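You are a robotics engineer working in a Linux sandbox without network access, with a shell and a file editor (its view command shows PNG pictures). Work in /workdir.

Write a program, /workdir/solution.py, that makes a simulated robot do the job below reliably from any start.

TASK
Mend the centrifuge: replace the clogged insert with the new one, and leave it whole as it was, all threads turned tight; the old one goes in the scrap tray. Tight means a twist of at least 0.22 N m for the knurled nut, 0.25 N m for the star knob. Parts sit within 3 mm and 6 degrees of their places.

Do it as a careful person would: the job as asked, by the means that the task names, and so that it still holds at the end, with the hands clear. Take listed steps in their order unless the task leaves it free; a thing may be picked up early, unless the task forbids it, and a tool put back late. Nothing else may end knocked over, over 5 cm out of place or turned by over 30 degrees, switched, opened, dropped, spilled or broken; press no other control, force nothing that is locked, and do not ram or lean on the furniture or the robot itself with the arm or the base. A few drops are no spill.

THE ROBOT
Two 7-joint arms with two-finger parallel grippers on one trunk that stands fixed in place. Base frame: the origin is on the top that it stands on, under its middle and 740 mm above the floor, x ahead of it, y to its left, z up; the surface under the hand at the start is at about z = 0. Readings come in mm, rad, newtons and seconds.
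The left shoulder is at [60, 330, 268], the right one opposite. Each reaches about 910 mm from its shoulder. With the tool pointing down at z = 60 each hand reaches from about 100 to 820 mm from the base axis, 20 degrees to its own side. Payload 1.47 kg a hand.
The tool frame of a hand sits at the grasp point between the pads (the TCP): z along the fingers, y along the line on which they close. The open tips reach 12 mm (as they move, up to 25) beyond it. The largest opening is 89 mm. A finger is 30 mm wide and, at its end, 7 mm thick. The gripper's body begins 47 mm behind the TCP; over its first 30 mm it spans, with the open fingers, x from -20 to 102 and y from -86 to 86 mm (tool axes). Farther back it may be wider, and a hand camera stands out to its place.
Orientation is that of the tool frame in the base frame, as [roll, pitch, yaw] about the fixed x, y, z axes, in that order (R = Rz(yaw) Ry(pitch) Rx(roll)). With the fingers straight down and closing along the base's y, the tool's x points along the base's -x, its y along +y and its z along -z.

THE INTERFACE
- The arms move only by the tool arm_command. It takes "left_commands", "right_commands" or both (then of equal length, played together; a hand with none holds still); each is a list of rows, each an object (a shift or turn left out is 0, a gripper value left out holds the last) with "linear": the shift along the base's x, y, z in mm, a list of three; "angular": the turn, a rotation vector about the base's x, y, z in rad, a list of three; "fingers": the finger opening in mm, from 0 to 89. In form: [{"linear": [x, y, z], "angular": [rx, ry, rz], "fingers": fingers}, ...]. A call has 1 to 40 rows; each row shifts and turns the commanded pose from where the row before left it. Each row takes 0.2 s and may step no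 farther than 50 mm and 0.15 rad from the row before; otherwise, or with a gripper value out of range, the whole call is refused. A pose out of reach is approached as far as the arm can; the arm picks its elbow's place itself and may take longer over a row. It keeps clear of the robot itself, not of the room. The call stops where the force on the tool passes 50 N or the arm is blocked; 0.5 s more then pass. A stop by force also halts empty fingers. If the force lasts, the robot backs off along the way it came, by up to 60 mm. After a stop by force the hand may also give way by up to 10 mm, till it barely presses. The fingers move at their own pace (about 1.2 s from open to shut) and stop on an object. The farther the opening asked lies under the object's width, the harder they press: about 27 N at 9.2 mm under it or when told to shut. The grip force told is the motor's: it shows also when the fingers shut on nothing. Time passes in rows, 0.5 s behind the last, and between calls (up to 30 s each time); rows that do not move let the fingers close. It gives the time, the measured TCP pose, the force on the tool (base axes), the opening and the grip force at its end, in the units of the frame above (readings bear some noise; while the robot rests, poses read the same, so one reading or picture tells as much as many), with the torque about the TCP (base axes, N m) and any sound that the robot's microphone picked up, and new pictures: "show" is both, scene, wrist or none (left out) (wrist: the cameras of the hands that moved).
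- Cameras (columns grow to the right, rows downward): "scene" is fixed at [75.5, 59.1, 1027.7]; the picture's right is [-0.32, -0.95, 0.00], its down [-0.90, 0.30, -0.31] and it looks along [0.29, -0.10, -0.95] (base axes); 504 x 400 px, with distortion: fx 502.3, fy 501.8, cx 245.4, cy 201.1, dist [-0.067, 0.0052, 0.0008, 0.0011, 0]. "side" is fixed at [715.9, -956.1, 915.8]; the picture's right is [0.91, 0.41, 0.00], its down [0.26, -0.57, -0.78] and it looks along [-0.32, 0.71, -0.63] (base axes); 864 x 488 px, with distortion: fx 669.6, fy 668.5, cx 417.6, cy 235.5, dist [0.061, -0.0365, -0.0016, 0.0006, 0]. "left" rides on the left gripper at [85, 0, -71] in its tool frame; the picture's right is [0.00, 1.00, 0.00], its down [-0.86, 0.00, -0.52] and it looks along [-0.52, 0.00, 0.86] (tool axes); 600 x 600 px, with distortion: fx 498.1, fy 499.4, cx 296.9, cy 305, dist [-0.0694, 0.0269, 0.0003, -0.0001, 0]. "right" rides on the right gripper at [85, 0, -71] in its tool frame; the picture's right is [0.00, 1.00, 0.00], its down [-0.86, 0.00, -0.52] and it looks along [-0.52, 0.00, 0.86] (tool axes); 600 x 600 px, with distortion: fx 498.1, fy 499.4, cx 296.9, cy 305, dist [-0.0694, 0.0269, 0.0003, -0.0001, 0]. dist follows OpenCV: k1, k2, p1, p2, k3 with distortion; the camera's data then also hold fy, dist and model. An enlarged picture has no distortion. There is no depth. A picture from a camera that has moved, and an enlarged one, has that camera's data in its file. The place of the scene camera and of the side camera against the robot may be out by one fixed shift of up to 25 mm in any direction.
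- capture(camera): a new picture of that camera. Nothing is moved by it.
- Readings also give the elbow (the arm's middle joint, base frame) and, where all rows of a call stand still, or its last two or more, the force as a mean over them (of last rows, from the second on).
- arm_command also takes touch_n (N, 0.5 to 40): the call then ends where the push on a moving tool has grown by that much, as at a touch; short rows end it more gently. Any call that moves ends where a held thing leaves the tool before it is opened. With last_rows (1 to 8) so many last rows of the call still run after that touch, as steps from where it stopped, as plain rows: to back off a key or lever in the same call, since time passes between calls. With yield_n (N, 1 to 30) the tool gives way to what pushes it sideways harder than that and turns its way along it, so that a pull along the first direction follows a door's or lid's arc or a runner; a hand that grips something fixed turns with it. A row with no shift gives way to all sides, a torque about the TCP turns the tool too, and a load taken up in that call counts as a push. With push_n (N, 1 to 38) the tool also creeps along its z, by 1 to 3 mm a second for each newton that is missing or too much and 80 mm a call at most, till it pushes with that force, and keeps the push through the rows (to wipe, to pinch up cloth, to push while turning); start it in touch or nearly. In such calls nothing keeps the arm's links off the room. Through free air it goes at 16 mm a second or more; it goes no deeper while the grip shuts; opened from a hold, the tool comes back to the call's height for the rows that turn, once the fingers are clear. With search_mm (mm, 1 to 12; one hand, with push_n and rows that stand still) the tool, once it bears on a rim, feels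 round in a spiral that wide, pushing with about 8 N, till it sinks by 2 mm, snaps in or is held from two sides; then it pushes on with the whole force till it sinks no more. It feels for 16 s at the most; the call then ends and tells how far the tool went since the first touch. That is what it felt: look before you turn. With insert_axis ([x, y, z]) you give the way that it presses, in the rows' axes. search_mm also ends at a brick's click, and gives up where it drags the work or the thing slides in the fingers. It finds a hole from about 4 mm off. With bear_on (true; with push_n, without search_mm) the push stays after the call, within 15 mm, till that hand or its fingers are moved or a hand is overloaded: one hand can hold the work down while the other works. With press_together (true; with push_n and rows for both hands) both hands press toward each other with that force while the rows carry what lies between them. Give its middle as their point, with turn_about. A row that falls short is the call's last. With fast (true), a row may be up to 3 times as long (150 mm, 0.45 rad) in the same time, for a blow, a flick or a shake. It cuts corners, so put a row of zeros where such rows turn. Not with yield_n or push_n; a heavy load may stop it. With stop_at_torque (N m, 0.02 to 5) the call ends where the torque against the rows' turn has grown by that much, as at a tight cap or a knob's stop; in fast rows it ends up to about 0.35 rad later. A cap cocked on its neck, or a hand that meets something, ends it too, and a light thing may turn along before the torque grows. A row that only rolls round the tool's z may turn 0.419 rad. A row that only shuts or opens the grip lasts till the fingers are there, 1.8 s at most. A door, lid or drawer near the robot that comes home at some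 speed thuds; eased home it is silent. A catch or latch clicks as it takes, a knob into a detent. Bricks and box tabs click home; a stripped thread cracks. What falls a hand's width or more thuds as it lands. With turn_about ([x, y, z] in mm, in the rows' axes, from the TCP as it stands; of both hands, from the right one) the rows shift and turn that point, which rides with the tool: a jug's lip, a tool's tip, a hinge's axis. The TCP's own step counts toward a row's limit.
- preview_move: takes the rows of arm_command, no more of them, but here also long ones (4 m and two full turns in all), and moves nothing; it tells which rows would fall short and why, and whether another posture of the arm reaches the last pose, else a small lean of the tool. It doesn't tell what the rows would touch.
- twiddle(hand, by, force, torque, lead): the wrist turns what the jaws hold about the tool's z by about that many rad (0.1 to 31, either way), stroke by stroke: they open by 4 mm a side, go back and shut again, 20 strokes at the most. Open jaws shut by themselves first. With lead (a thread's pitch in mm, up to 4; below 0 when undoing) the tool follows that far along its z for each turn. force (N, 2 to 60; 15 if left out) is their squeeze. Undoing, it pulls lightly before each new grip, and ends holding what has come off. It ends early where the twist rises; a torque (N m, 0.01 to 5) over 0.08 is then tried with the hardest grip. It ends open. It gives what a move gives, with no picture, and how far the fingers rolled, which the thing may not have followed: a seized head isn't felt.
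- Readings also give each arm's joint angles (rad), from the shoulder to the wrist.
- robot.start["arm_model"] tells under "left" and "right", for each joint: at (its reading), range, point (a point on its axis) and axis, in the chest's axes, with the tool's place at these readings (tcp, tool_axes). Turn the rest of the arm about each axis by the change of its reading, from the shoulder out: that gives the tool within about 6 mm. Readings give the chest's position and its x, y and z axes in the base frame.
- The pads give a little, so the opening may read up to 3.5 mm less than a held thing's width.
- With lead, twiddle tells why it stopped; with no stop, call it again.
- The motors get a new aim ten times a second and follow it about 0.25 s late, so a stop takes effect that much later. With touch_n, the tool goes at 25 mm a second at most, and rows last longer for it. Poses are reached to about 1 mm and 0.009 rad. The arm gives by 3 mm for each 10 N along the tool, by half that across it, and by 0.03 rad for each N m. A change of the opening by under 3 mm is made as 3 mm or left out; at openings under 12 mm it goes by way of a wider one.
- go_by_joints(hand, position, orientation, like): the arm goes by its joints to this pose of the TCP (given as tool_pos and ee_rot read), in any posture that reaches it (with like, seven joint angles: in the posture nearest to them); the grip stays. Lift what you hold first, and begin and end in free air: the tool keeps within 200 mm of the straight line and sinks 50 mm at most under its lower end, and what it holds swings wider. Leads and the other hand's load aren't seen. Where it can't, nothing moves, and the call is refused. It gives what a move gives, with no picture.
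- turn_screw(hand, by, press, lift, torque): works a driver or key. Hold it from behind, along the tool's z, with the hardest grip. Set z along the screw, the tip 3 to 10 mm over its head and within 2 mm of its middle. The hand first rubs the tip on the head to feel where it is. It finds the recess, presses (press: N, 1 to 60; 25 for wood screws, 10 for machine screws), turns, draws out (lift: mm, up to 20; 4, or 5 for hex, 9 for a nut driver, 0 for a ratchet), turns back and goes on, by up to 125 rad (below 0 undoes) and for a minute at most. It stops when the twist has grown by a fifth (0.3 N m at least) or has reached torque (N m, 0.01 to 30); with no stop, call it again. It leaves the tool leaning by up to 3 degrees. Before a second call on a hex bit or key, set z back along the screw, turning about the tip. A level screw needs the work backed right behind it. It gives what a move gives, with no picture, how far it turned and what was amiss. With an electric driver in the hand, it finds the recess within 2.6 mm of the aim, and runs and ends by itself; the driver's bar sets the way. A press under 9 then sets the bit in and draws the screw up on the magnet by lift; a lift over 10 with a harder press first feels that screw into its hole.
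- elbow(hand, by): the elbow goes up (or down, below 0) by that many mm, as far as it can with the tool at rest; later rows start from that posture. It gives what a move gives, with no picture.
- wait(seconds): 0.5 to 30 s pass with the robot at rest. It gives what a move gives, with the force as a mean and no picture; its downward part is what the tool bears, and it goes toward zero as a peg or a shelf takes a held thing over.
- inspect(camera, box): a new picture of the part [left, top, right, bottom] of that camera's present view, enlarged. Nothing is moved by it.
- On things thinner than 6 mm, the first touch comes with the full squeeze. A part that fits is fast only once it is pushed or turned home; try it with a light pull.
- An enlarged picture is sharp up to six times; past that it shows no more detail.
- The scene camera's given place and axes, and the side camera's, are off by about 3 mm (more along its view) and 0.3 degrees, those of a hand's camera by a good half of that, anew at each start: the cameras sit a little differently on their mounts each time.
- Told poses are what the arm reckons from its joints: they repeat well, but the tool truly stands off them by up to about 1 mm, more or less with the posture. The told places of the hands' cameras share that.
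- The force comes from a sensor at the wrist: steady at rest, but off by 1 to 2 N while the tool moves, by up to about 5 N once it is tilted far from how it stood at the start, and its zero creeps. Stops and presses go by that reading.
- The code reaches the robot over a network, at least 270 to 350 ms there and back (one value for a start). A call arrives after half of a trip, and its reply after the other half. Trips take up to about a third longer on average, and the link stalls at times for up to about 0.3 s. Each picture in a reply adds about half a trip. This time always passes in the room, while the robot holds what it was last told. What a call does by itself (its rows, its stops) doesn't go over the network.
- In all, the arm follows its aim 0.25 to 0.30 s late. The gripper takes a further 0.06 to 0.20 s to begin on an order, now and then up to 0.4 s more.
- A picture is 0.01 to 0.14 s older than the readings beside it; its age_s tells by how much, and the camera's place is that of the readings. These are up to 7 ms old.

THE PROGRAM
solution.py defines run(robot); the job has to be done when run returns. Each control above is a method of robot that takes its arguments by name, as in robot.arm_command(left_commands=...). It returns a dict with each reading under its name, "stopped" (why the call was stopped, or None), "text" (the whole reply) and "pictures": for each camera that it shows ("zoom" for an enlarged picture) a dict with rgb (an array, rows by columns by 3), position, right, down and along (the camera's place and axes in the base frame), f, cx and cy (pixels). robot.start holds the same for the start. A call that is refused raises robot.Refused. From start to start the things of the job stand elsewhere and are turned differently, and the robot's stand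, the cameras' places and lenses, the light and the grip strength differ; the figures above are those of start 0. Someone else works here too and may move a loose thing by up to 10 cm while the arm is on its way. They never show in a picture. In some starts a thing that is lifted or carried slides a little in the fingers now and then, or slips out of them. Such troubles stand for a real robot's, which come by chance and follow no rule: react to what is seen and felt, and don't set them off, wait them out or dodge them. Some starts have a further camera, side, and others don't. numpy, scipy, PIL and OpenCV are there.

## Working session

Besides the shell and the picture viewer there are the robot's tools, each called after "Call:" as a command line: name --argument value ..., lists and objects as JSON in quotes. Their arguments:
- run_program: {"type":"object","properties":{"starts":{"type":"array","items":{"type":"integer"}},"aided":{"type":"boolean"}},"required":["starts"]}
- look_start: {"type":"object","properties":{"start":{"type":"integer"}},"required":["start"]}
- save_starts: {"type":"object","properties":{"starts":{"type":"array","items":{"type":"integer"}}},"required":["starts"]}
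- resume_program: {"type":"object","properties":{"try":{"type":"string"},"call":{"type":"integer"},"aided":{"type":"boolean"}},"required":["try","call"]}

Start 0 reads:
t: 0.0
left_tool_pos: [382.9, 82.5, 380.9]
left_ee_rot: [3.14, 0.002, -3.14]
left_contact_force: [0.0, 0.0, 0.0]
left_ft_torque: [0.0, 0.0, 0.0]
left_opening: 88.8
left_gripper_force: 0.1
left_joint angles: [0.716, -0.227, -0.051, 1.841, -0.014, 1.527, -2.475]
left_elbow: [51.0, 342.1, 565.0]
right_tool_pos: [335.5, -201.7, 376.7]
right_ee_rot: [-3.142, 0.0, 3.142]
right_contact_force: [0.0, 0.0, 0.0]
right_ft_torque: [0.0, 0.0, 0.0]
right_opening: 88.8
right_gripper_force: 0.0
right_joint angles: [1.182, -0.679, -0.476, 2.119, -0.291, 1.641, -2.363]
right_elbow: [26.0, -476.0, 525.0]
chest position: [-0.0, -0.0, 268.0]
chest axes: [[1.0, 0.0004, 0.0], [-0.0004, 1.0, 0.0], [0.0, 0.0, 1.0]]
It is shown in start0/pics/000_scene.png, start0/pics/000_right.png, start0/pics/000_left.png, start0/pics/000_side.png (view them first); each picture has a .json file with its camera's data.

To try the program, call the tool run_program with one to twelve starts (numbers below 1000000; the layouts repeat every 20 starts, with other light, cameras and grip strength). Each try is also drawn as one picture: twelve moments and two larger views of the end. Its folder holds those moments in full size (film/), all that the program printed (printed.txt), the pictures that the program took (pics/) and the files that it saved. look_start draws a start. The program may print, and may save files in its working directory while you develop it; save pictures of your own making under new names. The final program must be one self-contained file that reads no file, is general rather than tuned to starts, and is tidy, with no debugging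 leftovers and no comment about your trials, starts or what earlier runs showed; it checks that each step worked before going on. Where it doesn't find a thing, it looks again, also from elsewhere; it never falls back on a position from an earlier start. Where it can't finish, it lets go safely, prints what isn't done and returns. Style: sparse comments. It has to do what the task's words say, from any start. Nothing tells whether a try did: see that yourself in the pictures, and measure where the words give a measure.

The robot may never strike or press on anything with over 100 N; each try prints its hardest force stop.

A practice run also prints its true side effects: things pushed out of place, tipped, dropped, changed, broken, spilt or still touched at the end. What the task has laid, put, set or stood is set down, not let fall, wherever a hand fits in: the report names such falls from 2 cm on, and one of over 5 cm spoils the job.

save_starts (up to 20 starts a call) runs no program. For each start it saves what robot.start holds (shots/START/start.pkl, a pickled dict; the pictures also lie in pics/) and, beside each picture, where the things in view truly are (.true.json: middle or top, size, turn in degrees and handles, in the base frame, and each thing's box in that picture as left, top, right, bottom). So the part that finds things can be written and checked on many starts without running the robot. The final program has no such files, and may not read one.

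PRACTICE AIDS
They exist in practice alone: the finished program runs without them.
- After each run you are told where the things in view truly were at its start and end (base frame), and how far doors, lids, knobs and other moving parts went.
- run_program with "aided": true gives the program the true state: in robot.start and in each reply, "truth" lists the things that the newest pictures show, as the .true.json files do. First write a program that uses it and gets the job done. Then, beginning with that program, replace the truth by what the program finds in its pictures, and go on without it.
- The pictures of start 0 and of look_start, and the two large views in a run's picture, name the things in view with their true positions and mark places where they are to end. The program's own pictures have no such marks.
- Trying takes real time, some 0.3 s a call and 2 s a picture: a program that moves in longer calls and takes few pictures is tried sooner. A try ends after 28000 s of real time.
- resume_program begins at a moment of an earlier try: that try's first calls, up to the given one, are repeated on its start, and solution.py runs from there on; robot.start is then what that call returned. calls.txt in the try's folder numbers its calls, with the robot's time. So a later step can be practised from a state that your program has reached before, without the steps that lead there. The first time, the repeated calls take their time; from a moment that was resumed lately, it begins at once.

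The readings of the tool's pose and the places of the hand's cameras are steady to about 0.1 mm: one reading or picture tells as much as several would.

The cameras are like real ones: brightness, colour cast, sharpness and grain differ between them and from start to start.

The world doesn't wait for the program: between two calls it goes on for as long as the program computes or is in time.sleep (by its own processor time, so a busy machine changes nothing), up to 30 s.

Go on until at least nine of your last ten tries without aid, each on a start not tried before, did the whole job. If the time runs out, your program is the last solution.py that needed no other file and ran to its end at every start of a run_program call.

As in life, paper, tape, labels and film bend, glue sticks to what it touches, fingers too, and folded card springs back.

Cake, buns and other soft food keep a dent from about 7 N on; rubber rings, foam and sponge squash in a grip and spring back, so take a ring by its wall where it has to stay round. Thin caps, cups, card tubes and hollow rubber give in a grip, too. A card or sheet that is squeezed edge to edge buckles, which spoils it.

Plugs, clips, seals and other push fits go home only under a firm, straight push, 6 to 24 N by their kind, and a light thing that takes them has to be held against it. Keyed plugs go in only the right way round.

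```bash
cd /workdir; ls -laR . | head -50; for f in start0/pics/*.json; do echo $f; cat $f; echo; done; nproc; python3 -V
```

```text
.:
total 16
drwxr-xr-x  4 agent agent 4096 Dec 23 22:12 .
drwxr-xr-x 22 root  root  4096 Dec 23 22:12 ..
drwxr-xr-x  2 agent agent 4096 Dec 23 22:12 pics
drwxr-xr-x  3 agent agent 4096 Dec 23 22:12 start0

./pics:
total 8
drwxr-xr-x 2 agent agent 4096 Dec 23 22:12 .
drwxr-xr-x 4 agent agent 4096 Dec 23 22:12 ..

./start0:
total 12
drwxr-xr-x 3 agent agent 4096 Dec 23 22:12 .
drwxr-xr-x 4 agent agent 4096 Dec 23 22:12 ..
drwxr-xr-x 2 agent agent 4096 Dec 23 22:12 pics

./start0/pics:
total 1664
drwxr-xr-x 2 agent agent   4096 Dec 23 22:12 .
drwxr-xr-x 3 agent agent   4096 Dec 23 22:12 ..
-rw-r--r-- 1 agent agent    270 Jan  1  1970 000_left.json
-rw-r--r-- 1 agent agent 398102 Jan  1  1970 000_left.png
-rw-r--r-- 1 agent agent    273 Jan  1  1970 000_right.json
-rw-r--r-- 1 agent agent 471271 Jan  1  1970 000_right.png
-rw-r--r-- 1 agent agent    266 Jan  1  1970 000_scene.json
-rw-r--r-- 1 agent agent 260504 Jan  1  1970 000_scene.png
-rw-r--r-- 1 agent agent    273 Jan  1  1970 000_side.json
-rw-r--r-- 1 agent agent 537574 Jan  1  1970 000_side.png
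start0/pics/000_left.json
{"position": [298.3, 82.7, 452.5], "right": [-0.0035, 1.0, -0.0001], "down": [0.8549, 0.003, 0.5189], "along": [0.5189, 0.0017, -0.8549], "f": 498.1, "cx": 296.9, "cy": 305.0, "fy": 499.4, "dist": [-0.0694, 0.0269, 0.0003, -0.0001, 0], "model": "radial", "age_s": 0.024}
start0/pics/000_right.json
{"position": [250.0, -201.6, 448.1], "right": [-0.0027, 1.0, -0.0004], "down": [0.8552, 0.0025, 0.5183], "along": [0.5183, 0.0011, -0.8552], "f": 498.1, "cx": 296.9, "cy": 305.0, "fy": 499.4, "dist": [-0.0694, 0.0269, 0.0003, -0.0001, 0], "model": "radial", "age_s": 0.032}
start0/pics/000_scene.json
{"position": [75.5, 59.1, 1027.7], "right": [-0.3153, -0.949, 0.0], "down": [-0.903, 0.3, -0.3076], "along": [0.2919, -0.097, -0.9515], "f": 502.3, "cx": 245.4, "cy": 201.1, "fy": 501.8, "dist": [-0.067, 0.0052, 0.0008, 0.0011, 0], "model": "radial", "age_s": 0.056}
start0/pics/000_side.json
{"position": [715.9, -956.1, 915.8], "right": [0.9119, 0.4105, 0.0], "down": [0.2581, -0.5734, -0.7776], "along": [-0.3192, 0.7091, -0.6288], "f": 669.6, "cx": 417.6, "cy": 235.5, "fy": 668.5, "dist": [0.061, -0.0365, -0.0016, 0.0006, 0], "model": "radial", "age_s": 0.058}
2
Python 3.13.15
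```

View /workdir/start0/pics/000_scene.png

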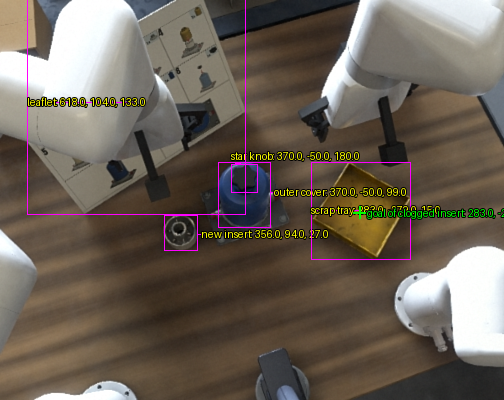

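View /workdir/start0/pics/000_right.png

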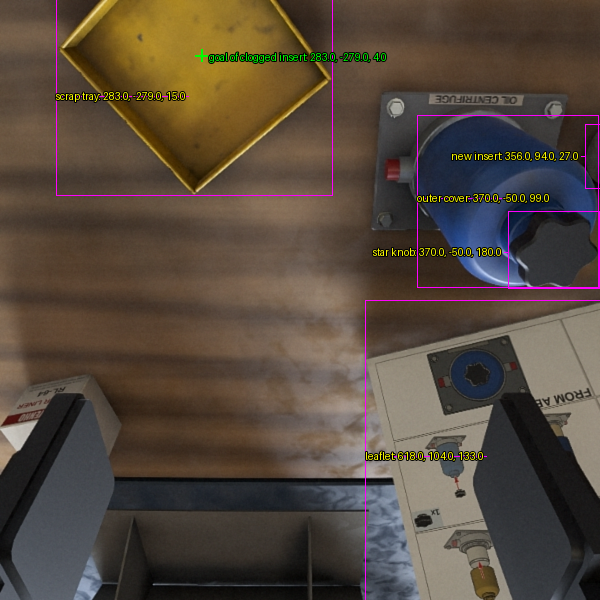

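View /workdir/start0/pics/000_left.png

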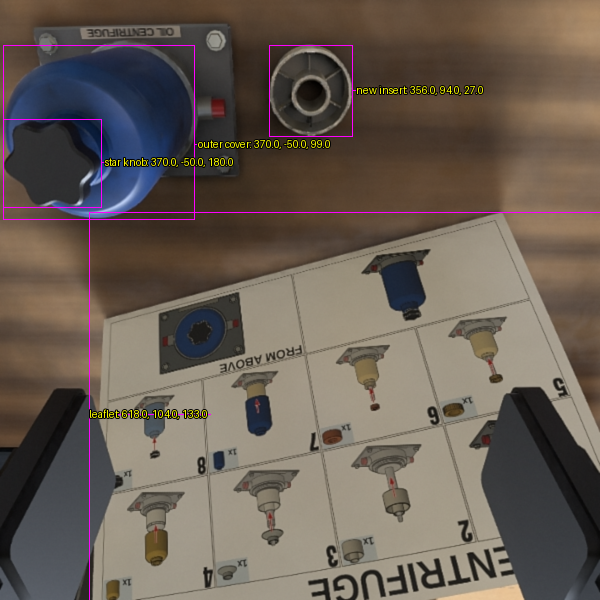

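View /workdir/start0/pics/000_side.png

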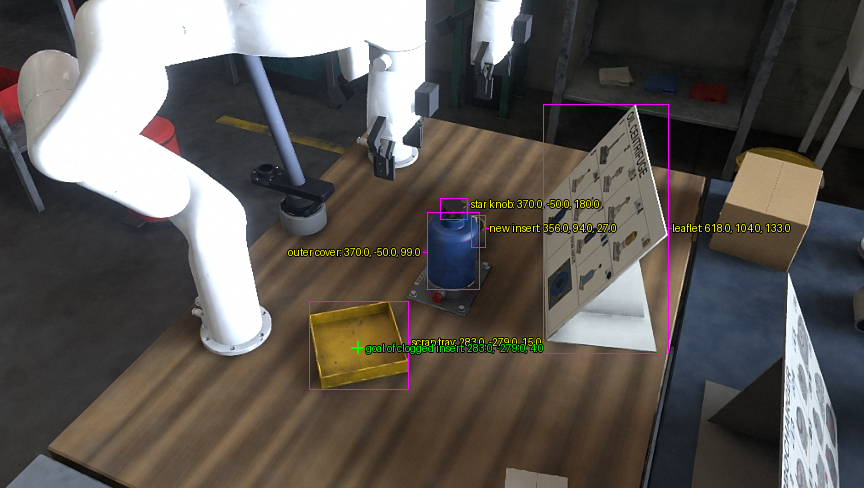

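Call:
save_starts --starts '[0,1,2,3,4,5,6,7,8,9,10,11,12,13,14,15,16,17,18,19]'

```text
shots/0: start.pkl, pics/000_scene.true.json, pics/000_right.true.json, pics/000_left.true.json, pics/000_side.true.json
shots/1: start.pkl, pics/000_scene.true.json, pics/000_right.true.json, pics/000_left.true.json, pics/000_side.true.json
shots/2: start.pkl, pics/000_scene.true.json, pics/000_right.true.json, pics/000_left.true.json, pics/000_side.true.json
shots/3: start.pkl, pics/000_scene.true.json, pics/000_right.true.json, pics/000_left.true.json, pics/000_side.true.json
shots/4: start.pkl, pics/000_scene.true.json, pics/000_right.true.json, pics/000_left.true.json, pics/000_side.true.json
shots/5: start.pkl, pics/000_scene.true.json, pics/000_right.true.json, pics/000_left.true.json, pics/000_side.true.json
shots/6: start.pkl, pics/000_scene.true.json, pics/000_right.true.json, pics/000_left.true.json, pics/000_side.true.json
shots/7: start.pkl, pics/000_scene.true.json, pics/000_right.true.json, pics/000_left.true.json, pics/000_side.true.json
shots/8: start.pkl, pics/000_scene.true.json, pics/000_right.true.json, pics/000_left.true.json, pics/000_side.true.json
shots/9: start.pkl, pics/000_scene.true.json, pics/000_right.true.json, pics/000_left.true.json, pics/000_side.true.json
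shots/10: start.pkl, pics/000_scene.true.json, pics/000_right.true.json, pics/000_left.true.json, pics/000_side.true.json
shots/11: start.pkl, pics/000_scene.true.json, pics/000_right.true.json, pics/000_left.true.json, pics/000_side.true.json
shots/12: start.pkl, pics/000_scene.true.json, pics/000_right.true.json, pics/000_left.true.json, pics/000_side.true.json
shots/13: start.pkl, pics/000_scene.true.json, pics/000_right.true.json, pics/000_left.true.json, pics/000_side.true.json
shots/14: start.pkl, pics/000_scene.true.json, pics/000_right.true.json, pics/000_left.true.json, pics/000_side.true.json
shots/15: start.pkl, pics/000_scene.true.json, pics/000_right.true.json, pics/000_left.true.json, pics/000_side.true.json
shots/16: start.pkl, pics/000_scene.true.json, pics/000_right.true.json, pics/000_left.true.json, pics/000_side.true.json
shots/17: start.pkl, pics/000_scene.true.json, pics/000_right.true.json, pics/000_left.true.json, pics/000_side.true.json
shots/18: start.pkl, pics/000_scene.true.json, pics/000_right.true.json, pics/000_left.true.json, pics/000_side.true.json
shots/19: start.pkl, pics/000_scene.true.json, pics/000_right.true.json, pics/000_left.true.json, pics/000_side.true.json
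```

```bash
cd /workdir; ls shots shots/0 shots/0/*; cat shots/0/pics/*left*.true.json; pip list 2>/dev/null
```

```text
shots/0/start.pkl

shots:
0
1
10
11
12
13
14
15
16
17
18
19
2
3
4
5
6
7
8
9

shots/0:
pics
start.pkl

shots/0/pics:
000_left.json
000_left.png
000_left.true.json
000_right.json
000_right.png
000_right.true.json
000_scene.json
000_scene.png
000_scene.true.json
000_side.json
000_side.png
000_side.true.json
{"time_s": 0.0, "things": [{"name": "new insert", "centre": [356.0, 94.0, 27.0], "size": [64.0, 64.0, 54.0], "yaw": 122.0, "tilt": 0, "foot_top_z": [0.0, 54.0], "box": [269, 45, 352, 136]}, {"name": "outer cover", "centre": [370.0, -50.0, 99.0], "size": [96.0, 96.0, 141.0], "yaw": -90.0, "tilt": 0, "foot_top_z": [28.0, 169.0], "box": [3, 45, 194, 219]}, {"name": "star knob", "centre": [370.0, -50.0, 180.0], "size": [49.0, 43.0, 22.0], "yaw": -90.0, "tilt": 0, "foot_top_z": [169.0, 191.0], "box": [3, 119, 101, 207]}, {"name": "scrap tray", "top": [283.0, -279.0, 4.0], "size": [142.0, 142.0], "yaw": -51.0}, {"name": "leaflet", "centre": [618.0, 104.0, 133.0], "size": [420.0, 193.0, 265.0], "yaw": -73.0, "tilt": 0, "foot_top_z": [0.0, 265.0], "box": [89, 212, 608, 615]}, {"name": "scrap tray", "centre": [283.0, -279.0, 15.0], "size": [150.0, 150.0, 30.0], "yaw": -51.0, "tilt": 0, "foot_top_z": [0.0, 30.0]}]}
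```

```bash
cd /workdir; cat > t0.py <<'E'
import json,glob,pickle,numpy as np
from PIL import Image
for s in range(20):
    d={}
    for f in glob.glob(f'shots/{s}/pics/*.true.json'):
        for t in json.load(open(f))['things']:
            k=t['name']+('_top' if 'top' in t else '')
            d[k]=t
    st=pickle.load(open(f'shots/{s}/start.pkl','rb'))
    print(s,list(st['pictures']),st['left_tool_pos'],st['right_tool_pos'],st['chest position'], st['pictures']['scene']['position'],st['pictures']['scene']['rgb'].shape)
    for k in sorted(d):
        t=d[k]
        if '_top' in k: continue
        print('    ',k,t['centre'],t['size'],t['yaw'])
print(st.keys())
print(st['text'])
print(st['arm_model'])
print({k:v for k,v in st['pictures']['left'].items() if k!='rgb'})
for c,n in(('scene',4),('left',5),('right',5)):
    ims=[np.array(Image.open(f'shots/{s}/pics/000_{c}.png').convert('RGB').resize((504,400) if c=='scene' else (400,400))) for s in range(20)]
    Image.fromarray(np.vstack([np.hstack(ims[i:i+n]) for i in range(0,20,n)])).save(f'pics/all_{c}.png')
E
python3 t0.py
```

```text
0 ['scene', 'right', 'left', 'side'] [382.9, 82.5, 380.9] [335.5, -201.7, 376.7] [-0.0, -0.0, 268.0] [  75.5   59.1 1027.7] (400, 504, 3)
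     leaflet [618.0, 104.0, 133.0] [420.0, 193.0, 265.0] -73.0
     new insert [356.0, 94.0, 27.0] [64.0, 64.0, 54.0] 122.0
     outer cover [370.0, -50.0, 99.0] [96.0, 96.0, 141.0] -90.0
     scrap tray [283.0, -279.0, 15.0] [150.0, 150.0, 30.0] -51.0
     star knob [370.0, -50.0, 180.0] [49.0, 43.0, 22.0] -90.0
1 ['scene', 'right', 'left', 'side'] [358.6, 156.8, 377.7] [371.8, -123.0, 417.6] [-0.1, -0.1, 267.9] [ 209.8  148.2 1187.4] (400, 504, 3)
     leaflet [562.0, 333.0, 133.0] [420.0, 193.0, 265.0] -81.0
     new insert [207.0, 212.0, 27.0] [64.0, 64.0, 54.0] -10.0
     outer cover [370.0, 50.0, 99.0] [96.0, 96.0, 141.0] -90.0
     scrap tray [391.0, -257.0, 15.0] [150.0, 150.0, 30.0] -90.0
     star knob [370.0, 50.0, 180.0] [49.0, 43.0, 22.0] -90.0
2 ['scene', 'right', 'left', 'side'] [324.8, 218.4, 471.6] [384.1, -77.3, 452.7] [-0.1, 0.1, 267.9] [ -68.1   62.  1117.5] (400, 504, 3)
     new insert [216.0, 128.0, 27.0] [64.0, 64.0, 54.0] -12.0
     outer cover [320.0, 100.0, 99.0] [96.0, 96.0, 141.0] -90.0
     star knob [320.0, 100.0, 180.0] [49.0, 43.0, 22.0] -90.0
3 ['scene', 'right', 'left', 'side'] [408.8, 346.4, 454.1] [318.1, -42.7, 390.3] [-0.0, 0.0, 267.9] [ -21.4  262.  1080.9] (400, 504, 3)
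     leaflet [504.0, 252.0, 133.0] [420.0, 193.0, 265.0] -93.0
     new insert [325.0, 173.0, 27.0] [64.0, 64.0, 54.0] -113.0
     outer cover [220.0, 100.0, 99.0] [96.0, 96.0, 141.0] -90.0
     scrap tray [170.0, -140.0, 15.0] [150.0, 150.0, 30.0] -105.0
     star knob [220.0, 100.0, 180.0] [49.0, 43.0, 22.0] -90.0
4 ['scene', 'right', 'left', 'side'] [364.9, 284.9, 425.9] [390.3, -33.8, 456.1] [0.1, 0.0, 268.0] [  27.1   80.4 1131.9] (400, 504, 3)
     leaflet [610.0, 280.0, 133.0] [420.0, 193.0, 265.0] -87.0
     new insert [411.0, 277.0, 27.0] [64.0, 64.0, 54.0] -63.0
     outer cover [370.0, 150.0, 99.0] [96.0, 96.0, 141.0] -90.0
     star knob [370.0, 150.0, 180.0] [49.0, 43.0, 22.0] -90.0
5 ['scene', 'right', 'left', 'side'] [325.7, 217.1, 435.1] [368.8, -132.2, 453.0] [0.1, 0.0, 268.0] [  42.3  206.8 1137.5] (400, 504, 3)
     new insert [344.0, 223.0, 27.0] [64.0, 64.0, 54.0] -112.0
     outer cover [370.0, 50.0, 99.0] [96.0, 96.0, 141.0] -90.0
     star knob [370.0, 50.0, 180.0] [49.0, 43.0, 22.0] -90.0
6 ['scene', 'right', 'left', 'side'] [361.9, 289.4, 402.2] [384.5, -74.1, 410.4] [-0.0, -0.0, 267.8] [ 125.1  113.7 1138.7] (400, 504, 3)
     leaflet [582.0, 223.0, 133.0] [420.0, 193.0, 265.0] -89.0
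     new insert [207.0, 267.0, 27.0] [64.0, 64.0, 54.0] -109.0
     outer cover [320.0, 100.0, 99.0] [96.0, 96.0, 141.0] -90.0
     scrap tray [317.0, -233.0, 15.0] [150.0, 150.0, 30.0] -109.0
     star knob [320.0, 100.0, 180.0] [49.0, 43.0, 22.0] -90.0
7 ['scene', 'right', 'left', 'side'] [384.4, 74.2, 380.4] [325.4, -218.8, 446.3] [0.1, 0.0, 268.1] [-169.7 -177.2 1121.5] (400, 504, 3)
     leaflet [531.0, 244.0, 133.0] [420.0, 193.0, 265.0] -85.0
     new insert [182.0, 80.0, 27.0] [64.0, 64.0, 54.0] -126.0
     outer cover [320.0, -50.0, 99.0] [96.0, 96.0, 141.0] -90.0
     star knob [320.0, -50.0, 180.0] [49.0, 43.0, 22.0] -90.0
8 ['scene', 'right', 'left', 'side'] [391.1, 14.9, 430.7] [299.6, -252.3, 474.1] [0.1, 0.3, 268.0] [-156.4 -149.2 1127.4] (400, 504, 3)
     leaflet [568.0, 159.0, 133.0] [420.0, 193.0, 265.0] -91.0
     new insert [204.0, 110.0, 27.0] [64.0, 64.0, 54.0] -2.0
     outer cover [370.0, -100.0, 99.0] [96.0, 96.0, 141.0] -90.0
     star knob [370.0, -100.0, 180.0] [49.0, 43.0, 22.0] -90.0
9 ['scene', 'right', 'left', 'side'] [370.9, 123.8, 475.9] [366.2, -139.4, 446.0] [0.1, -0.1, 267.9] [  17.8  209.3 1137.8] (400, 504, 3)
     new insert [273.0, 214.0, 27.0] [64.0, 64.0, 54.0] 60.0
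     outer cover [370.0, 0.0, 99.0] [96.0, 96.0, 141.0] -90.0
     star knob [370.0, 0.0, 180.0] [49.0, 43.0, 22.0] -90.0
10 ['scene', 'right', 'left', 'side'] [300.3, 251.8, 395.4] [320.1, -11.5, 455.2] [0.0, 0.1, 267.9] [-102.   205.6 1096.5] (400, 504, 3)
     leaflet [615.0, 297.0, 133.0] [420.0, 193.0, 265.0] -93.0
     new insert [240.0, 353.0, 27.0] [64.0, 64.0, 54.0] 111.0
     outer cover [370.0, 150.0, 99.0] [96.0, 96.0, 141.0] -90.0
     star knob [370.0, 150.0, 180.0] [49.0, 43.0, 22.0] -90.0
11 ['scene', 'right', 'left', 'side'] [391.5, 12.9, 411.3] [299.5, -252.5, 436.7] [-0.1, -0.2, 267.8] [ 297.    60.5 1151.4] (400, 504, 3)
     leaflet [593.0, 212.0, 133.0] [420.0, 193.0, 265.0] -79.0
     new insert [305.0, 106.0, 27.0] [64.0, 64.0, 54.0] 64.0
     outer cover [370.0, -100.0, 99.0] [96.0, 96.0, 141.0] -90.0
     scrap tray [337.0, -378.0, 15.0] [150.0, 150.0, 30.0] -67.0
     star knob [370.0, -100.0, 180.0] [49.0, 43.0, 22.0] -90.0
12 ['scene', 'right', 'left', 'side'] [318.5, -25.8, 374.4] [379.4, -424.4, 378.9] [0.0, 0.1, 267.8] [ 253.1 -496.1 1463.1] (400, 504, 3)
     leaflet [544.0, -20.0, 133.0] [420.0, 193.0, 265.0] -91.0
     new insert [162.0, -13.0, 27.0] [64.0, 64.0, 54.0] -5.0
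     outer cover [270.0, -150.0, 99.0] [96.0, 96.0, 141.0] -90.0
     rotor liner box [560.0, -570.0, 35.0] [85.0, 85.0, 70.0] -76.0
     scrap tray [201.0, -467.0, 15.0] [150.0, 150.0, 30.0] -78.0
     star knob [270.0, -150.0, 180.0] [49.0, 43.0, 22.0] -90.0
13 ['scene', 'right', 'left', 'side'] [318.4, 33.9, 414.4] [349.8, -303.2, 394.3] [0.1, -0.2, 267.8] [-160.   -98.4 1116.1] (400, 504, 3)
     leaflet [538.0, 145.0, 133.0] [420.0, 193.0, 265.0] -101.0
     new insert [210.0, 218.0, 27.0] [64.0, 64.0, 54.0] 162.0
     outer cover [270.0, -50.0, 99.0] [96.0, 96.0, 141.0] -90.0
     rotor liner box [560.0, -470.0, 35.0] [85.0, 85.0, 70.0] -76.0
     scrap tray [288.0, -416.0, 15.0] [150.0, 150.0, 30.0] -123.0
     star knob [270.0, -50.0, 180.0] [49.0, 43.0, 22.0] -90.0
14 ['scene', 'right', 'left', 'side'] [374.1, 115.7, 451.9] [360.8, -153.4, 454.5] [-0.0, 0.1, 268.1] [  73.    77.3 1105.9] (400, 504, 3)
     leaflet [524.0, 216.0, 133.0] [420.0, 193.0, 265.0] -92.0
     new insert [320.0, 116.0, 27.0] [64.0, 64.0, 54.0] 49.0
     outer cover [320.0, 0.0, 99.0] [96.0, 96.0, 141.0] -90.0
     star knob [320.0, 0.0, 180.0] [49.0, 43.0, 22.0] -90.0
15 ['scene', 'right', 'left', 'side'] [374.4, 112.7, 405.8] [350.6, -174.5, 379.4] [-0.1, -0.1, 267.9] [-127.5  231.5 1474.2] (400, 504, 3)
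     leaflet [610.0, 257.0, 133.0] [420.0, 193.0, 265.0] -86.0
     new insert [218.0, 196.0, 27.0] [64.0, 64.0, 54.0] -133.0
     outer cover [370.0, 0.0, 99.0] [96.0, 96.0, 141.0] -90.0
     scrap tray [350.0, -363.0, 15.0] [150.0, 150.0, 30.0] -99.0
     star knob [370.0, 0.0, 180.0] [49.0, 43.0, 22.0] -90.0
16 ['scene', 'right', 'left', 'side'] [406.6, 455.2, 389.5] [320.0, 2.8, 443.9] [-0.1, -0.1, 268.0] [-169.1  118.4 1388.8] (400, 504, 3)
     leaflet [614.0, 260.0, 133.0] [420.0, 193.0, 265.0] -76.0
     new insert [301.0, 309.0, 27.0] [64.0, 64.0, 54.0] -17.0
     outer cover [370.0, 150.0, 99.0] [96.0, 96.0, 141.0] -90.0
     star knob [370.0, 150.0, 180.0] [49.0, 43.0, 22.0] -90.0
17 ['scene', 'right', 'left', 'side'] [383.0, 81.1, 420.6] [357.1, -160.9, 405.8] [-0.2, -0.0, 268.0] [  -4.5   84.5 1064.8] (400, 504, 3)
     leaflet [532.0, 117.0, 133.0] [420.0, 193.0, 265.0] -84.0
     new insert [224.0, 156.0, 27.0] [64.0, 64.0, 54.0] 114.0
     outer cover [270.0, 0.0, 99.0] [96.0, 96.0, 141.0] -90.0
     scrap tray [270.0, -310.0, 15.0] [150.0, 150.0, 30.0] -115.0
     star knob [270.0, 0.0, 180.0] [49.0, 43.0, 22.0] -90.0
18 ['scene', 'right', 'left', 'side'] [342.5, 311.9, 465.8] [392.0, -4.3, 437.4] [0.1, 0.1, 268.1] [-276.7  204.4 1402.5] (400, 504, 3)
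     leaflet [524.0, 282.0, 133.0] [420.0, 193.0, 265.0] -89.0
     new insert [185.0, 274.0, 27.0] [64.0, 64.0, 54.0] -128.0
     outer cover [320.0, 100.0, 99.0] [96.0, 96.0, 141.0] -90.0
     star knob [320.0, 100.0, 180.0] [49.0, 43.0, 22.0] -90.0
19 ['scene', 'right', 'left', 'side'] [299.4, 252.5, 392.8] [501.5, -89.3, 381.4] [-0.1, 0.1, 268.2] [  -3.3  172.  1123.2] (400, 504, 3)
     leaflet [576.0, 279.0, 133.0] [420.0, 193.0, 265.0] -90.0
     new insert [350.0, 321.0, 27.0] [64.0, 64.0, 54.0] -124.0
     outer cover [320.0, 100.0, 99.0] [96.0, 96.0, 141.0] -90.0
     rotor liner box [610.0, -320.0, 35.0] [85.0, 85.0, 70.0] -76.0
     star knob [320.0, 100.0, 180.0] [49.0, 43.0, 22.0] -90.0
dict_keys(['stopped', 'text', 't', 'left_tool_pos', 'left_ee_rot', 'left_contact_force', 'left_ft_torque', 'left_opening', 'left_gripper_force', 'left_joint angles', 'left_elbow', 'right_tool_pos', 'right_ee_rot', 'right_contact_force', 'right_ft_torque', 'right_opening', 'right_gripper_force', 'right_joint angles', 'right_elbow', 'chest position', 'chest axes', 'pictures', 'arm_model'])
t: 0.0
left_tool_pos: [299.4, 252.5, 392.8]
left_ee_rot: [-3.141, -0.002, -3.141]
left_contact_force: [0.0, 0.0, 0.0]
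left_ft_torque: [0.0, 0.0, 0.0]
left_opening: 88.8
left_gripper_force: 0.0
left_joint angles: [1.119, -0.85, -0.421, 2.157, -0.318, 1.778, -2.377]
left_elbow: [-2.9, 508.9, 497.0]
right_tool_pos: [501.5, -89.3, 381.4]
right_ee_rot: [-3.141, 0.0, 3.142]
right_contact_force: [0.0, 0.0, 0.0]
right_ft_torque: [0.0, 0.0, 0.0]
right_opening: 88.8
right_gripper_force: 0.0
right_joint angles: [0.138, 0.115, 0.396, 1.471, -0.045, 1.564, -2.609]
right_elbow: [138.0, -298.9, 552.9]
chest position: [-0.1, 0.1, 268.2]
chest axes: [[1.0, 0.0, 0.0], [0.0, 1.0, 0.0], [0.0, 0.0, 1.0]]
{'left': {'at': [1.11876, -0.85015, -0.42045, 2.1581, -0.31835, 1.77884, -2.37714], 'range': [[-3.05433, 3.05433], [-2.02458, 2.05949], [-3.05433, 3.05433], [-0.05236, 3.15905], [-3.05433, 3.05433], [-1.65806, 3.10669], [-3.05433, 3.05433]], 'point': [[60.0, 330.0, 0.0], [60.0, 330.0, 0.0], [-36.2, 528.0, 193.4], [-3.1, 508.9, 229.4], [244.8, 305.0, 371.8], [244.8, 305.0, 371.8], [299.6, 252.5, 274.7]], 'axis': [[0.0, 0.0, -1.0], [0.8995, 0.4369, 0.0], [0.3282, -0.6759, -0.6599], [0.7035, 0.6411, -0.3067], [-0.7066, 0.6771, -0.2054], [0.6919, 0.722, -0.0003], [0.0012, -0.0007, 1.0]], 'slides': [False, False, False, False, False, False, False], 'tcp': [299.4, 252.6, 124.9], 'tool_axes': [[-1.0, -0.0003, 0.0012], [-0.0003, 1.0, 0.0007], [-0.0012, 0.0007, -1.0]]}, 'right': {'at': [0.13701, 0.11606, 0.39654, 1.47184, -0.04485, 1.56312, -2.60997], 'range': [[-3.05433, 3.05433], [-2.02458, 2.05949], [-3.05433, 3.05433], [-0.05236, 3.15905], [-3.05433, 3.05433], [-1.65806, 3.10669], [-3.05433, 3.05433]], 'point': [[60.0, -330.0, 0.0], [60.0, -330.0, 0.0], [93.6, -325.4, 291.1], [138.5, -298.7, 285.5], [436.0, -127.7, 360.1], [436.0, -127.7, 360.1], [501.5, -89.2, 263.1]], 'axis': [[0.0, 0.0, 1.0], [-0.1366, 0.9906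, 0.0], [0.1146, 0.0158, 0.9933], [-0.5061, 0.8613, 0.0447], [0.8619, 0.5069, -0.0081], [-0.507, 0.862, -0.0001], [-0.0002, -0.0003, -1.0]], 'slides': [False, False, False, False, False, False, False], 'tcp': [501.4, -89.3, 113.3], 'tool_axes': [[-1.0, 0.0, 0.0002], [0.0, 1.0, -0.0003], [-0.0002, -0.0003, -1.0]]}}
{'position': array([214.5, 252.8, 464.7]), 'right': array([0.0017, 1.    , 0.0019]), 'down': array([ 0.8563, -0.0024,  0.5164]), 'along': array([ 5.164e-01,  7.000e-04, -8.563e-01]), 'f': 498.1, 'cx': 296.9, 'cy': 305.0, 'fy': 499.4, 'dist': array([-0.0694,  0.0269,  0.0003, -0.0001,  0.    ]), 'model': 'radial', 'age_s': 0.089}
```

View /workdir/pics/all_scene.png

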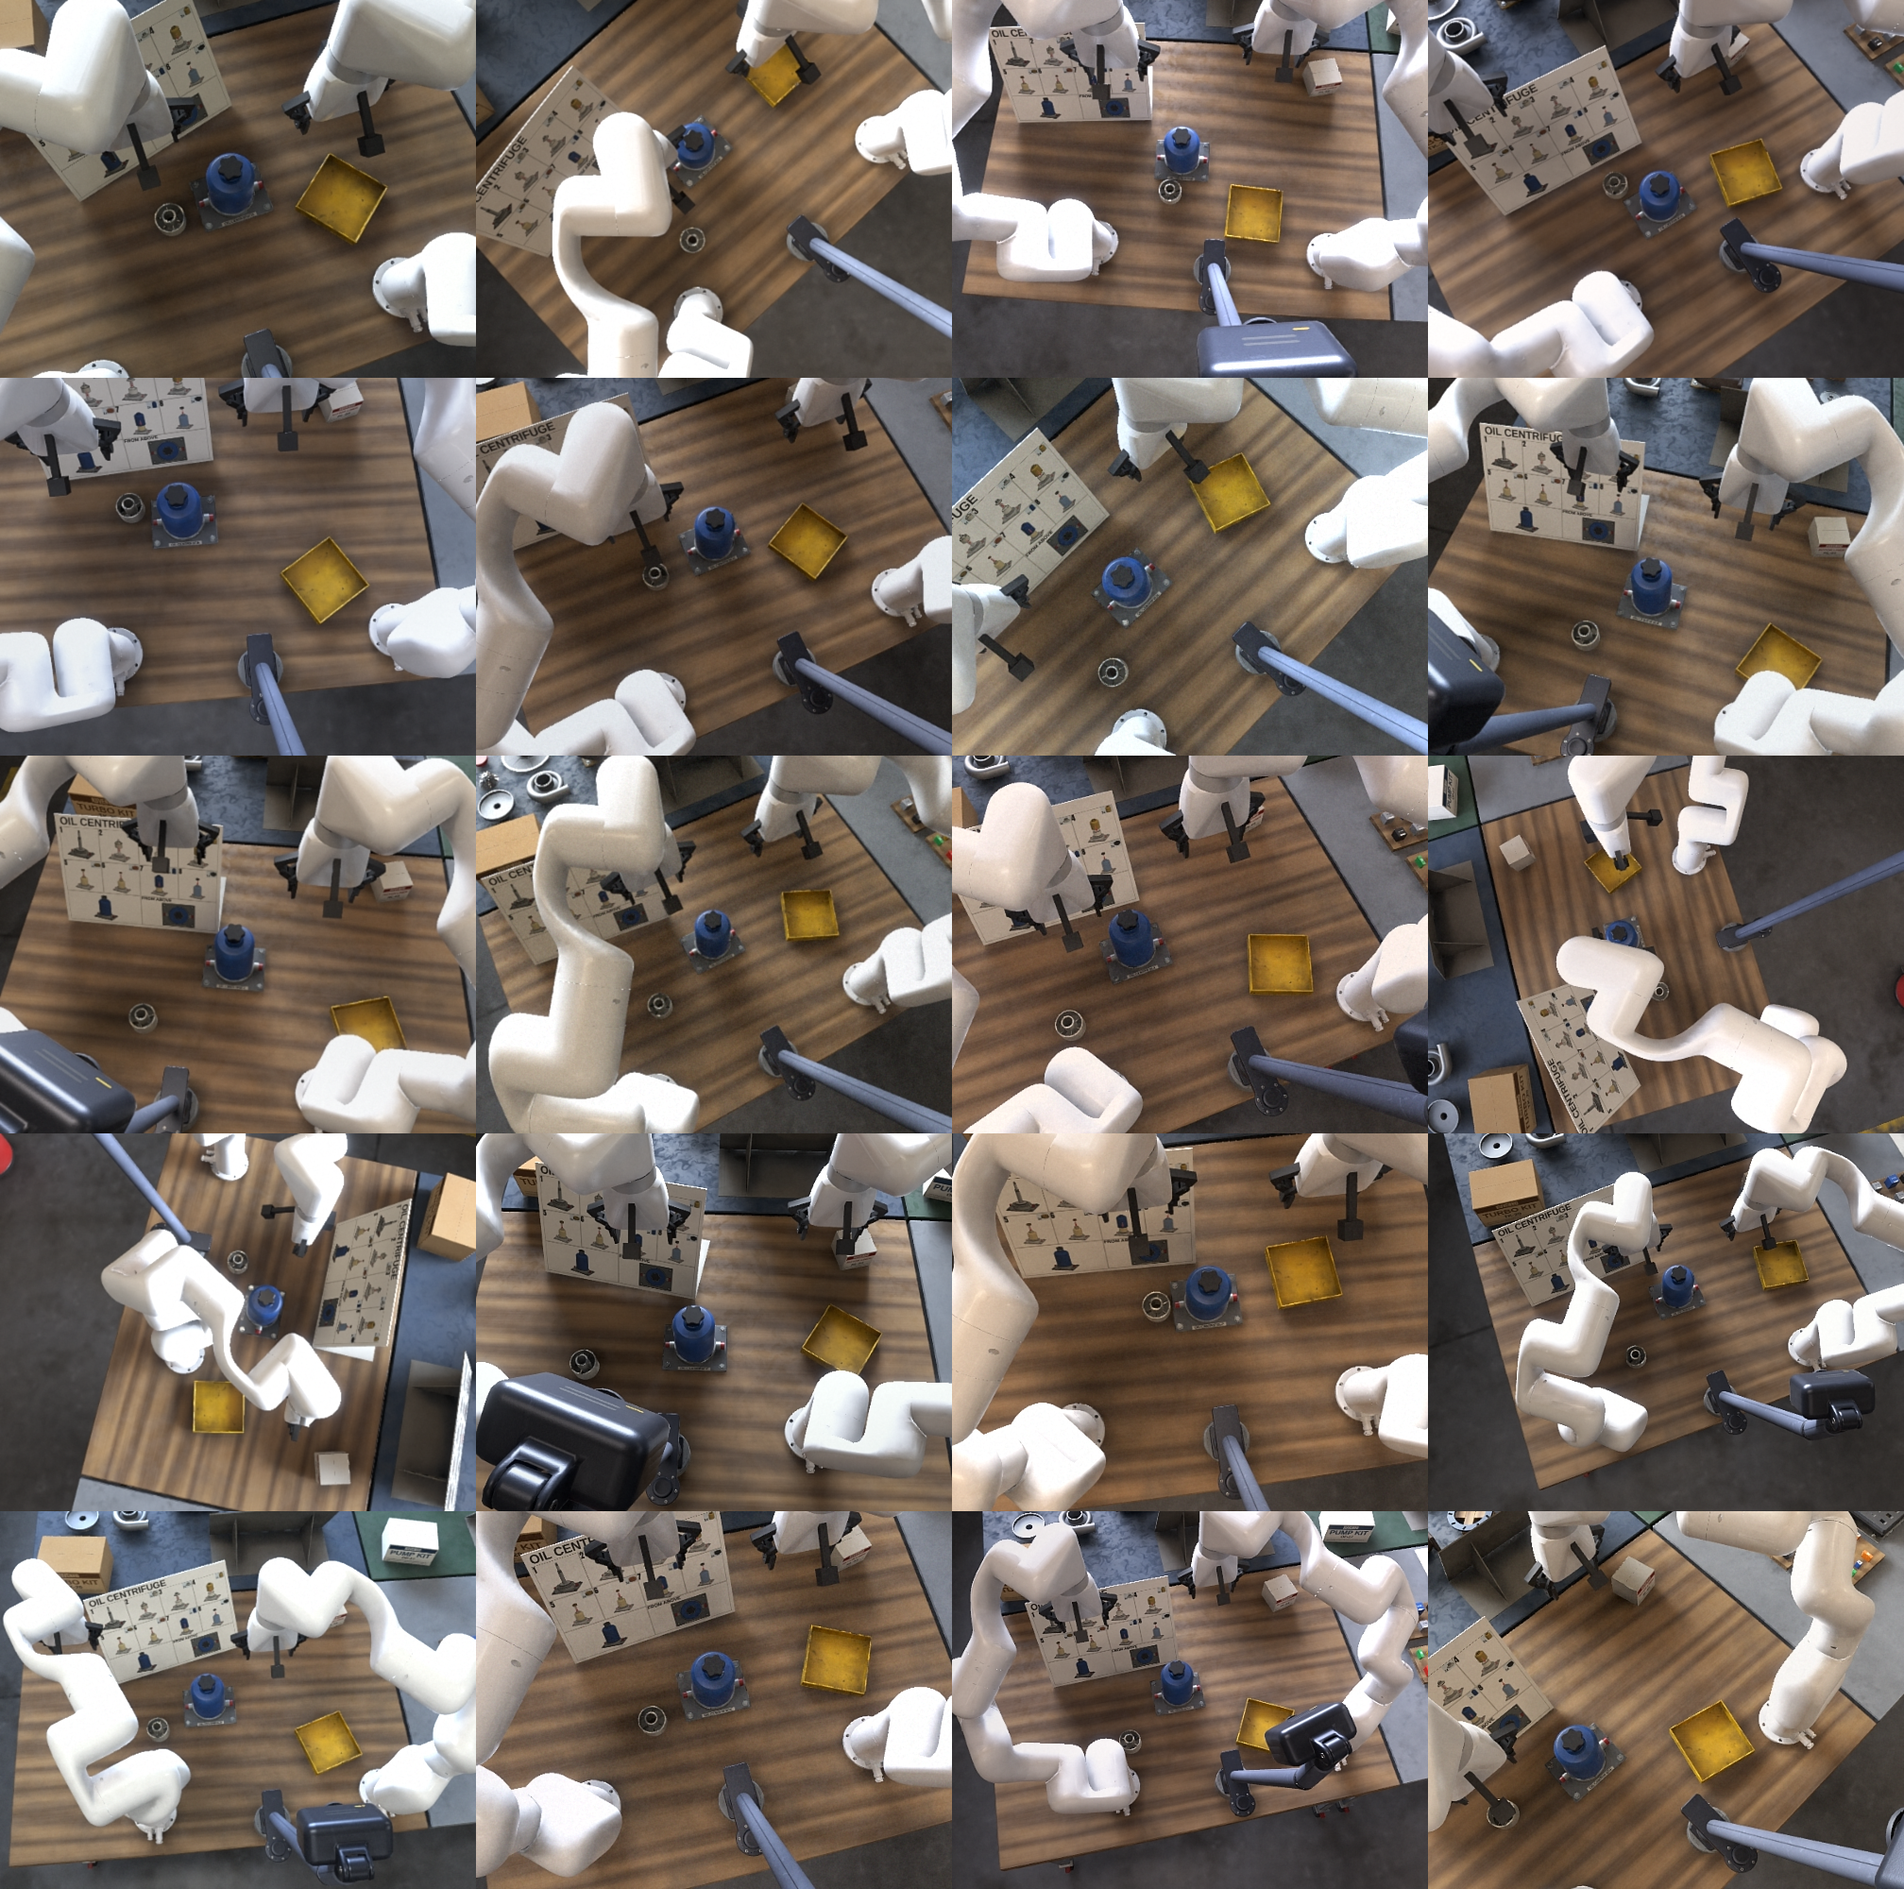

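```bash
cd /workdir; cat > solution.py <<'E'
import numpy as np
from scipy.spatial.transform import Rotation as Rot
from PIL import Image
def run(robot):
    print(robot.start.get('truth'))
    print([m for m in dir(robot) if not m.startswith('_')])
    r=robot.arm_command(left_commands=[{"linear":[0,0,5]}]*8+[{"angular":[0,0,0.14]}]*0,show='none')
    print(r['text'])
    r=robot.arm_command(left_commands=[{"linear":[10,0,0]}]*4,show='wrist')
    print(r['text'])
    for i,b in enumerate([[50,200,320,470],[300,180,570,450],[60,330,330,600],[300,330,570,600]]):
        r=robot.inspect(camera='left',box=b)
        print(r['text'],r['pictures']['zoom']['rgb'].shape)
    r=robot.arm_command(left_commands=[{"linear":[10,5,-5],"angular":[0,0,0]}]*8,show='wrist')
    for i,b in enumerate([[50,100,320,370],[300,100,570,370],[60,280,330,550],[300,280,570,550]]):
        r=robot.inspect(camera='left',box=b)
E
```

```text
(no output)
```

Call:
run_program --starts '[0]' --aided true

```text
start 0: the program ran to its end; ended at 11 s after 11 calls; force stops 0; side effects: none; picture: runs/002_start0/film.png
truly, at the start (base frame, mm): new insert middle [356.0, 94.0, 27.0], turned 122.0 degrees; outer cover middle [370.0, -50.0, 99.0], turned -90.0 degrees; star knob middle [370.0, -50.0, 180.0], turned -90.0 degrees; scrap tray top [283.0, -279.0, 4.0], turned -51.0 degrees; leaflet middle [618.0, 104.0, 133.0], turned -73.0 degrees; scrap tray middle [283.0, -279.0, 15.0], turned -51.0 degrees
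truly, at the end (base frame, mm): new insert middle [356.0, 94.0, 27.0], turned 122.0 degrees; outer cover middle [370.0, -50.0, 99.0], turned -90.0 degrees; star knob middle [370.0, -50.0, 180.0], turned -90.0 degrees; scrap tray top [283.0, -279.0, 4.0], turned -51.0 degrees; leaflet middle [618.0, 104.0, 133.0], turned -73.0 degrees; scrap tray middle [283.0, -279.0, 15.0], turned -51.0 degrees
, 64.0, 54.0], 'yaw': 122.0, 'tilt': 0, 'foot_top_z': [0.0, 54.0]}, {'name': 'outer cover', 'centre': [370.0, -50.0, 99.0], 'size': [96.0, 96.0, 141.0], 'yaw': -90.0, 'tilt': 0, 'foot_top_z': [28.0, 169.0]}, {'name': 'star knob', 'centre': [370.0, -50.0, 180.0], 'size': [49.0, 43.0, 22.0], 'yaw': -90.0, 'tilt': 0, 'foot_top_z': [169.0, 191.0]}, {'name': 'scrap tray', 'top': [283.0, -279.0, 4.0], 'size': [142.0, 142.0], 'yaw': -51.0}, {'name': 'leaflet', 'centre': [618.0, 104.0, 133.0], 'size': [420.0, 193.0, 265.0], 'yaw': -73.0, 'tilt': 0, 'foot_top_z': [0.0, 265.0]}, {'name': 'scrap tray', 'centre': [283.0, -279.0, 15.0], 'size': [150.0, 150.0, 30.0], 'yaw': -51.0, 'tilt': 0, 'foot_top_z': [0.0, 30.0]}]
['Refused', 'start']
t: 2.4
left_tool_pos: [382.9, 82.7, 421.3]
left_ee_rot: [3.14, 0.002, -3.14]
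left_contact_force: [0.2, -0.3, -0.2]
left_ft_torque: [0.05, 0.03, 0.0]
left_opening: 88.8
left_gripper_force: 0.0
left_joint angles: [0.712, -0.195, -0.049, 1.693, -0.01, 1.644, -2.477]
left_elbow: [58.0, 335.1, 565.9]
right_tool_pos: [335.5, -201.7, 376.7]
right_ee_rot: [-3.142, 0.0, 3.142]
right_contact_force: [0.1, 0.0, -0.1]
right_ft_torque: [0.0, 0.01, 0.0]
right_opening: 88.8
right_gripper_force: 0.2
right_joint angles: [1.182, -0.679, -0.476, 2.119, -0.291, 1.641, -2.363]
right_elbow: [26.0, -476.0, 525.0]
left joints allow a turn about the tool's z of: [0.524, -5.585]
chest position: [-0.0, -0.0, 268.0]
chest axes: [[1.0, 0.0, 0.0], [0.0, 1.0, 0.0], [0.0, 0.0, 1.0]]
t: 4.0
left_tool_pos: [423.7, 82.9, 421.3]
left_ee_rot: [-3.142, 0.0, -3.138]
left_contact_force: [-0.2, -0.2, -0.3]
left_ft_torque: [0.03, -0.04, 0.0]
left_opening: 88.8
left_gripper_force: 0.0
left_joint angles: [0.686, -0.084, -0.082, 1.576, -0.007, 1.648, -2.536]
left_elbow: [84.0, 315.9, 564.0]
right_tool_pos: [335.5, -201.7, 376.7]
right_ee_rot: [-3.142, 0.0, 3.142]
right_contact_force: [0.0, 0.0, 0.1]
right_ft_torque: [0.0, 0.0, 0.0]
right_opening: 88.8
right_gripper_force: 0.0
right_joint angles: [1.182, -0.679, -0.476, 2.119, -0.291, 1.641, -2.363]
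right_elbow: [26.0, -476.0, 525.0]
left joints allow a turn about the tool's z of: [0.524, -5.585]
chest position: [-0.0, -0.0, 268.0]
chest axes: [[1.0, 0.0, 0.0], [0.0, 1.0, 0.0], [0.0, 0.0, 1.0]]
2.18 times; it has an f, cx and cy of its own (600, 600, 3)
2.17 times; it has an f, cx and cy of its own (600, 600, 3)
2.15 times; it has an f, cx and cy of its own (600, 600, 3)
2.14 times; it has an f, cx and cy of its own (600, 600, 3)
```

```bash
cd /workdir; ls runs/002_start0 runs/002_start0/*/; cat runs/002_start0/calls.txt; python3 -c "
from PIL import Image
import glob,numpy as np
fs=sorted(glob.glob('runs/002_start0/pics/*zoom*.png'))
ims=[np.array(Image.open(f).convert('RGB').rotate(180)) for f in fs]
Image.fromarray(np.vstack([np.hstack([ims[3],ims[2]]),np.hstack([ims[1],ims[0]])])).save('pics/a.png')
Image.fromarray(np.vstack([np.hstack([ims[7],ims[6]]),np.hstack([ims[5],ims[4]])])).save('pics/b.png')
"
```

```text
runs/002_start0:
calls.txt
film
film.png
pics
printed.txt
solution.py

runs/002_start0/film/:
00_0s.png
01_0s.png
02_5s.png
03_5s.png
04_5s.png
05_5s.png
06_10s.png
07_10s.png
08_10s.png
09_10s.png
10_11s.png
11_11s.png

runs/002_start0/pics/:
000_left.json
000_left.png
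000_right.json
000_right.png
000_scene.json
000_scene.png
000_side.json
000_side.png
002_left.json
002_left.png
003_zoom.json
003_zoom.png
004_zoom.json
004_zoom.png
006_zoom.json
006_zoom.png
007_zoom.json
007_zoom.png
008_left.json
008_left.png
009_zoom.json
009_zoom.png
010_zoom.json
010_zoom.png
011_zoom.json
011_zoom.png
013_zoom.json
013_zoom.png
1 2.4 s arm_command
2 4.0 s arm_command
3 4.5 s inspect
4 5.0 s inspect
5 5.5 s inspect
6 6.0 s inspect
7 8.8 s arm_command
8 9.3 s inspect
9 9.8 s inspect
10 10.3 s inspect
11 10.8 s inspect
```

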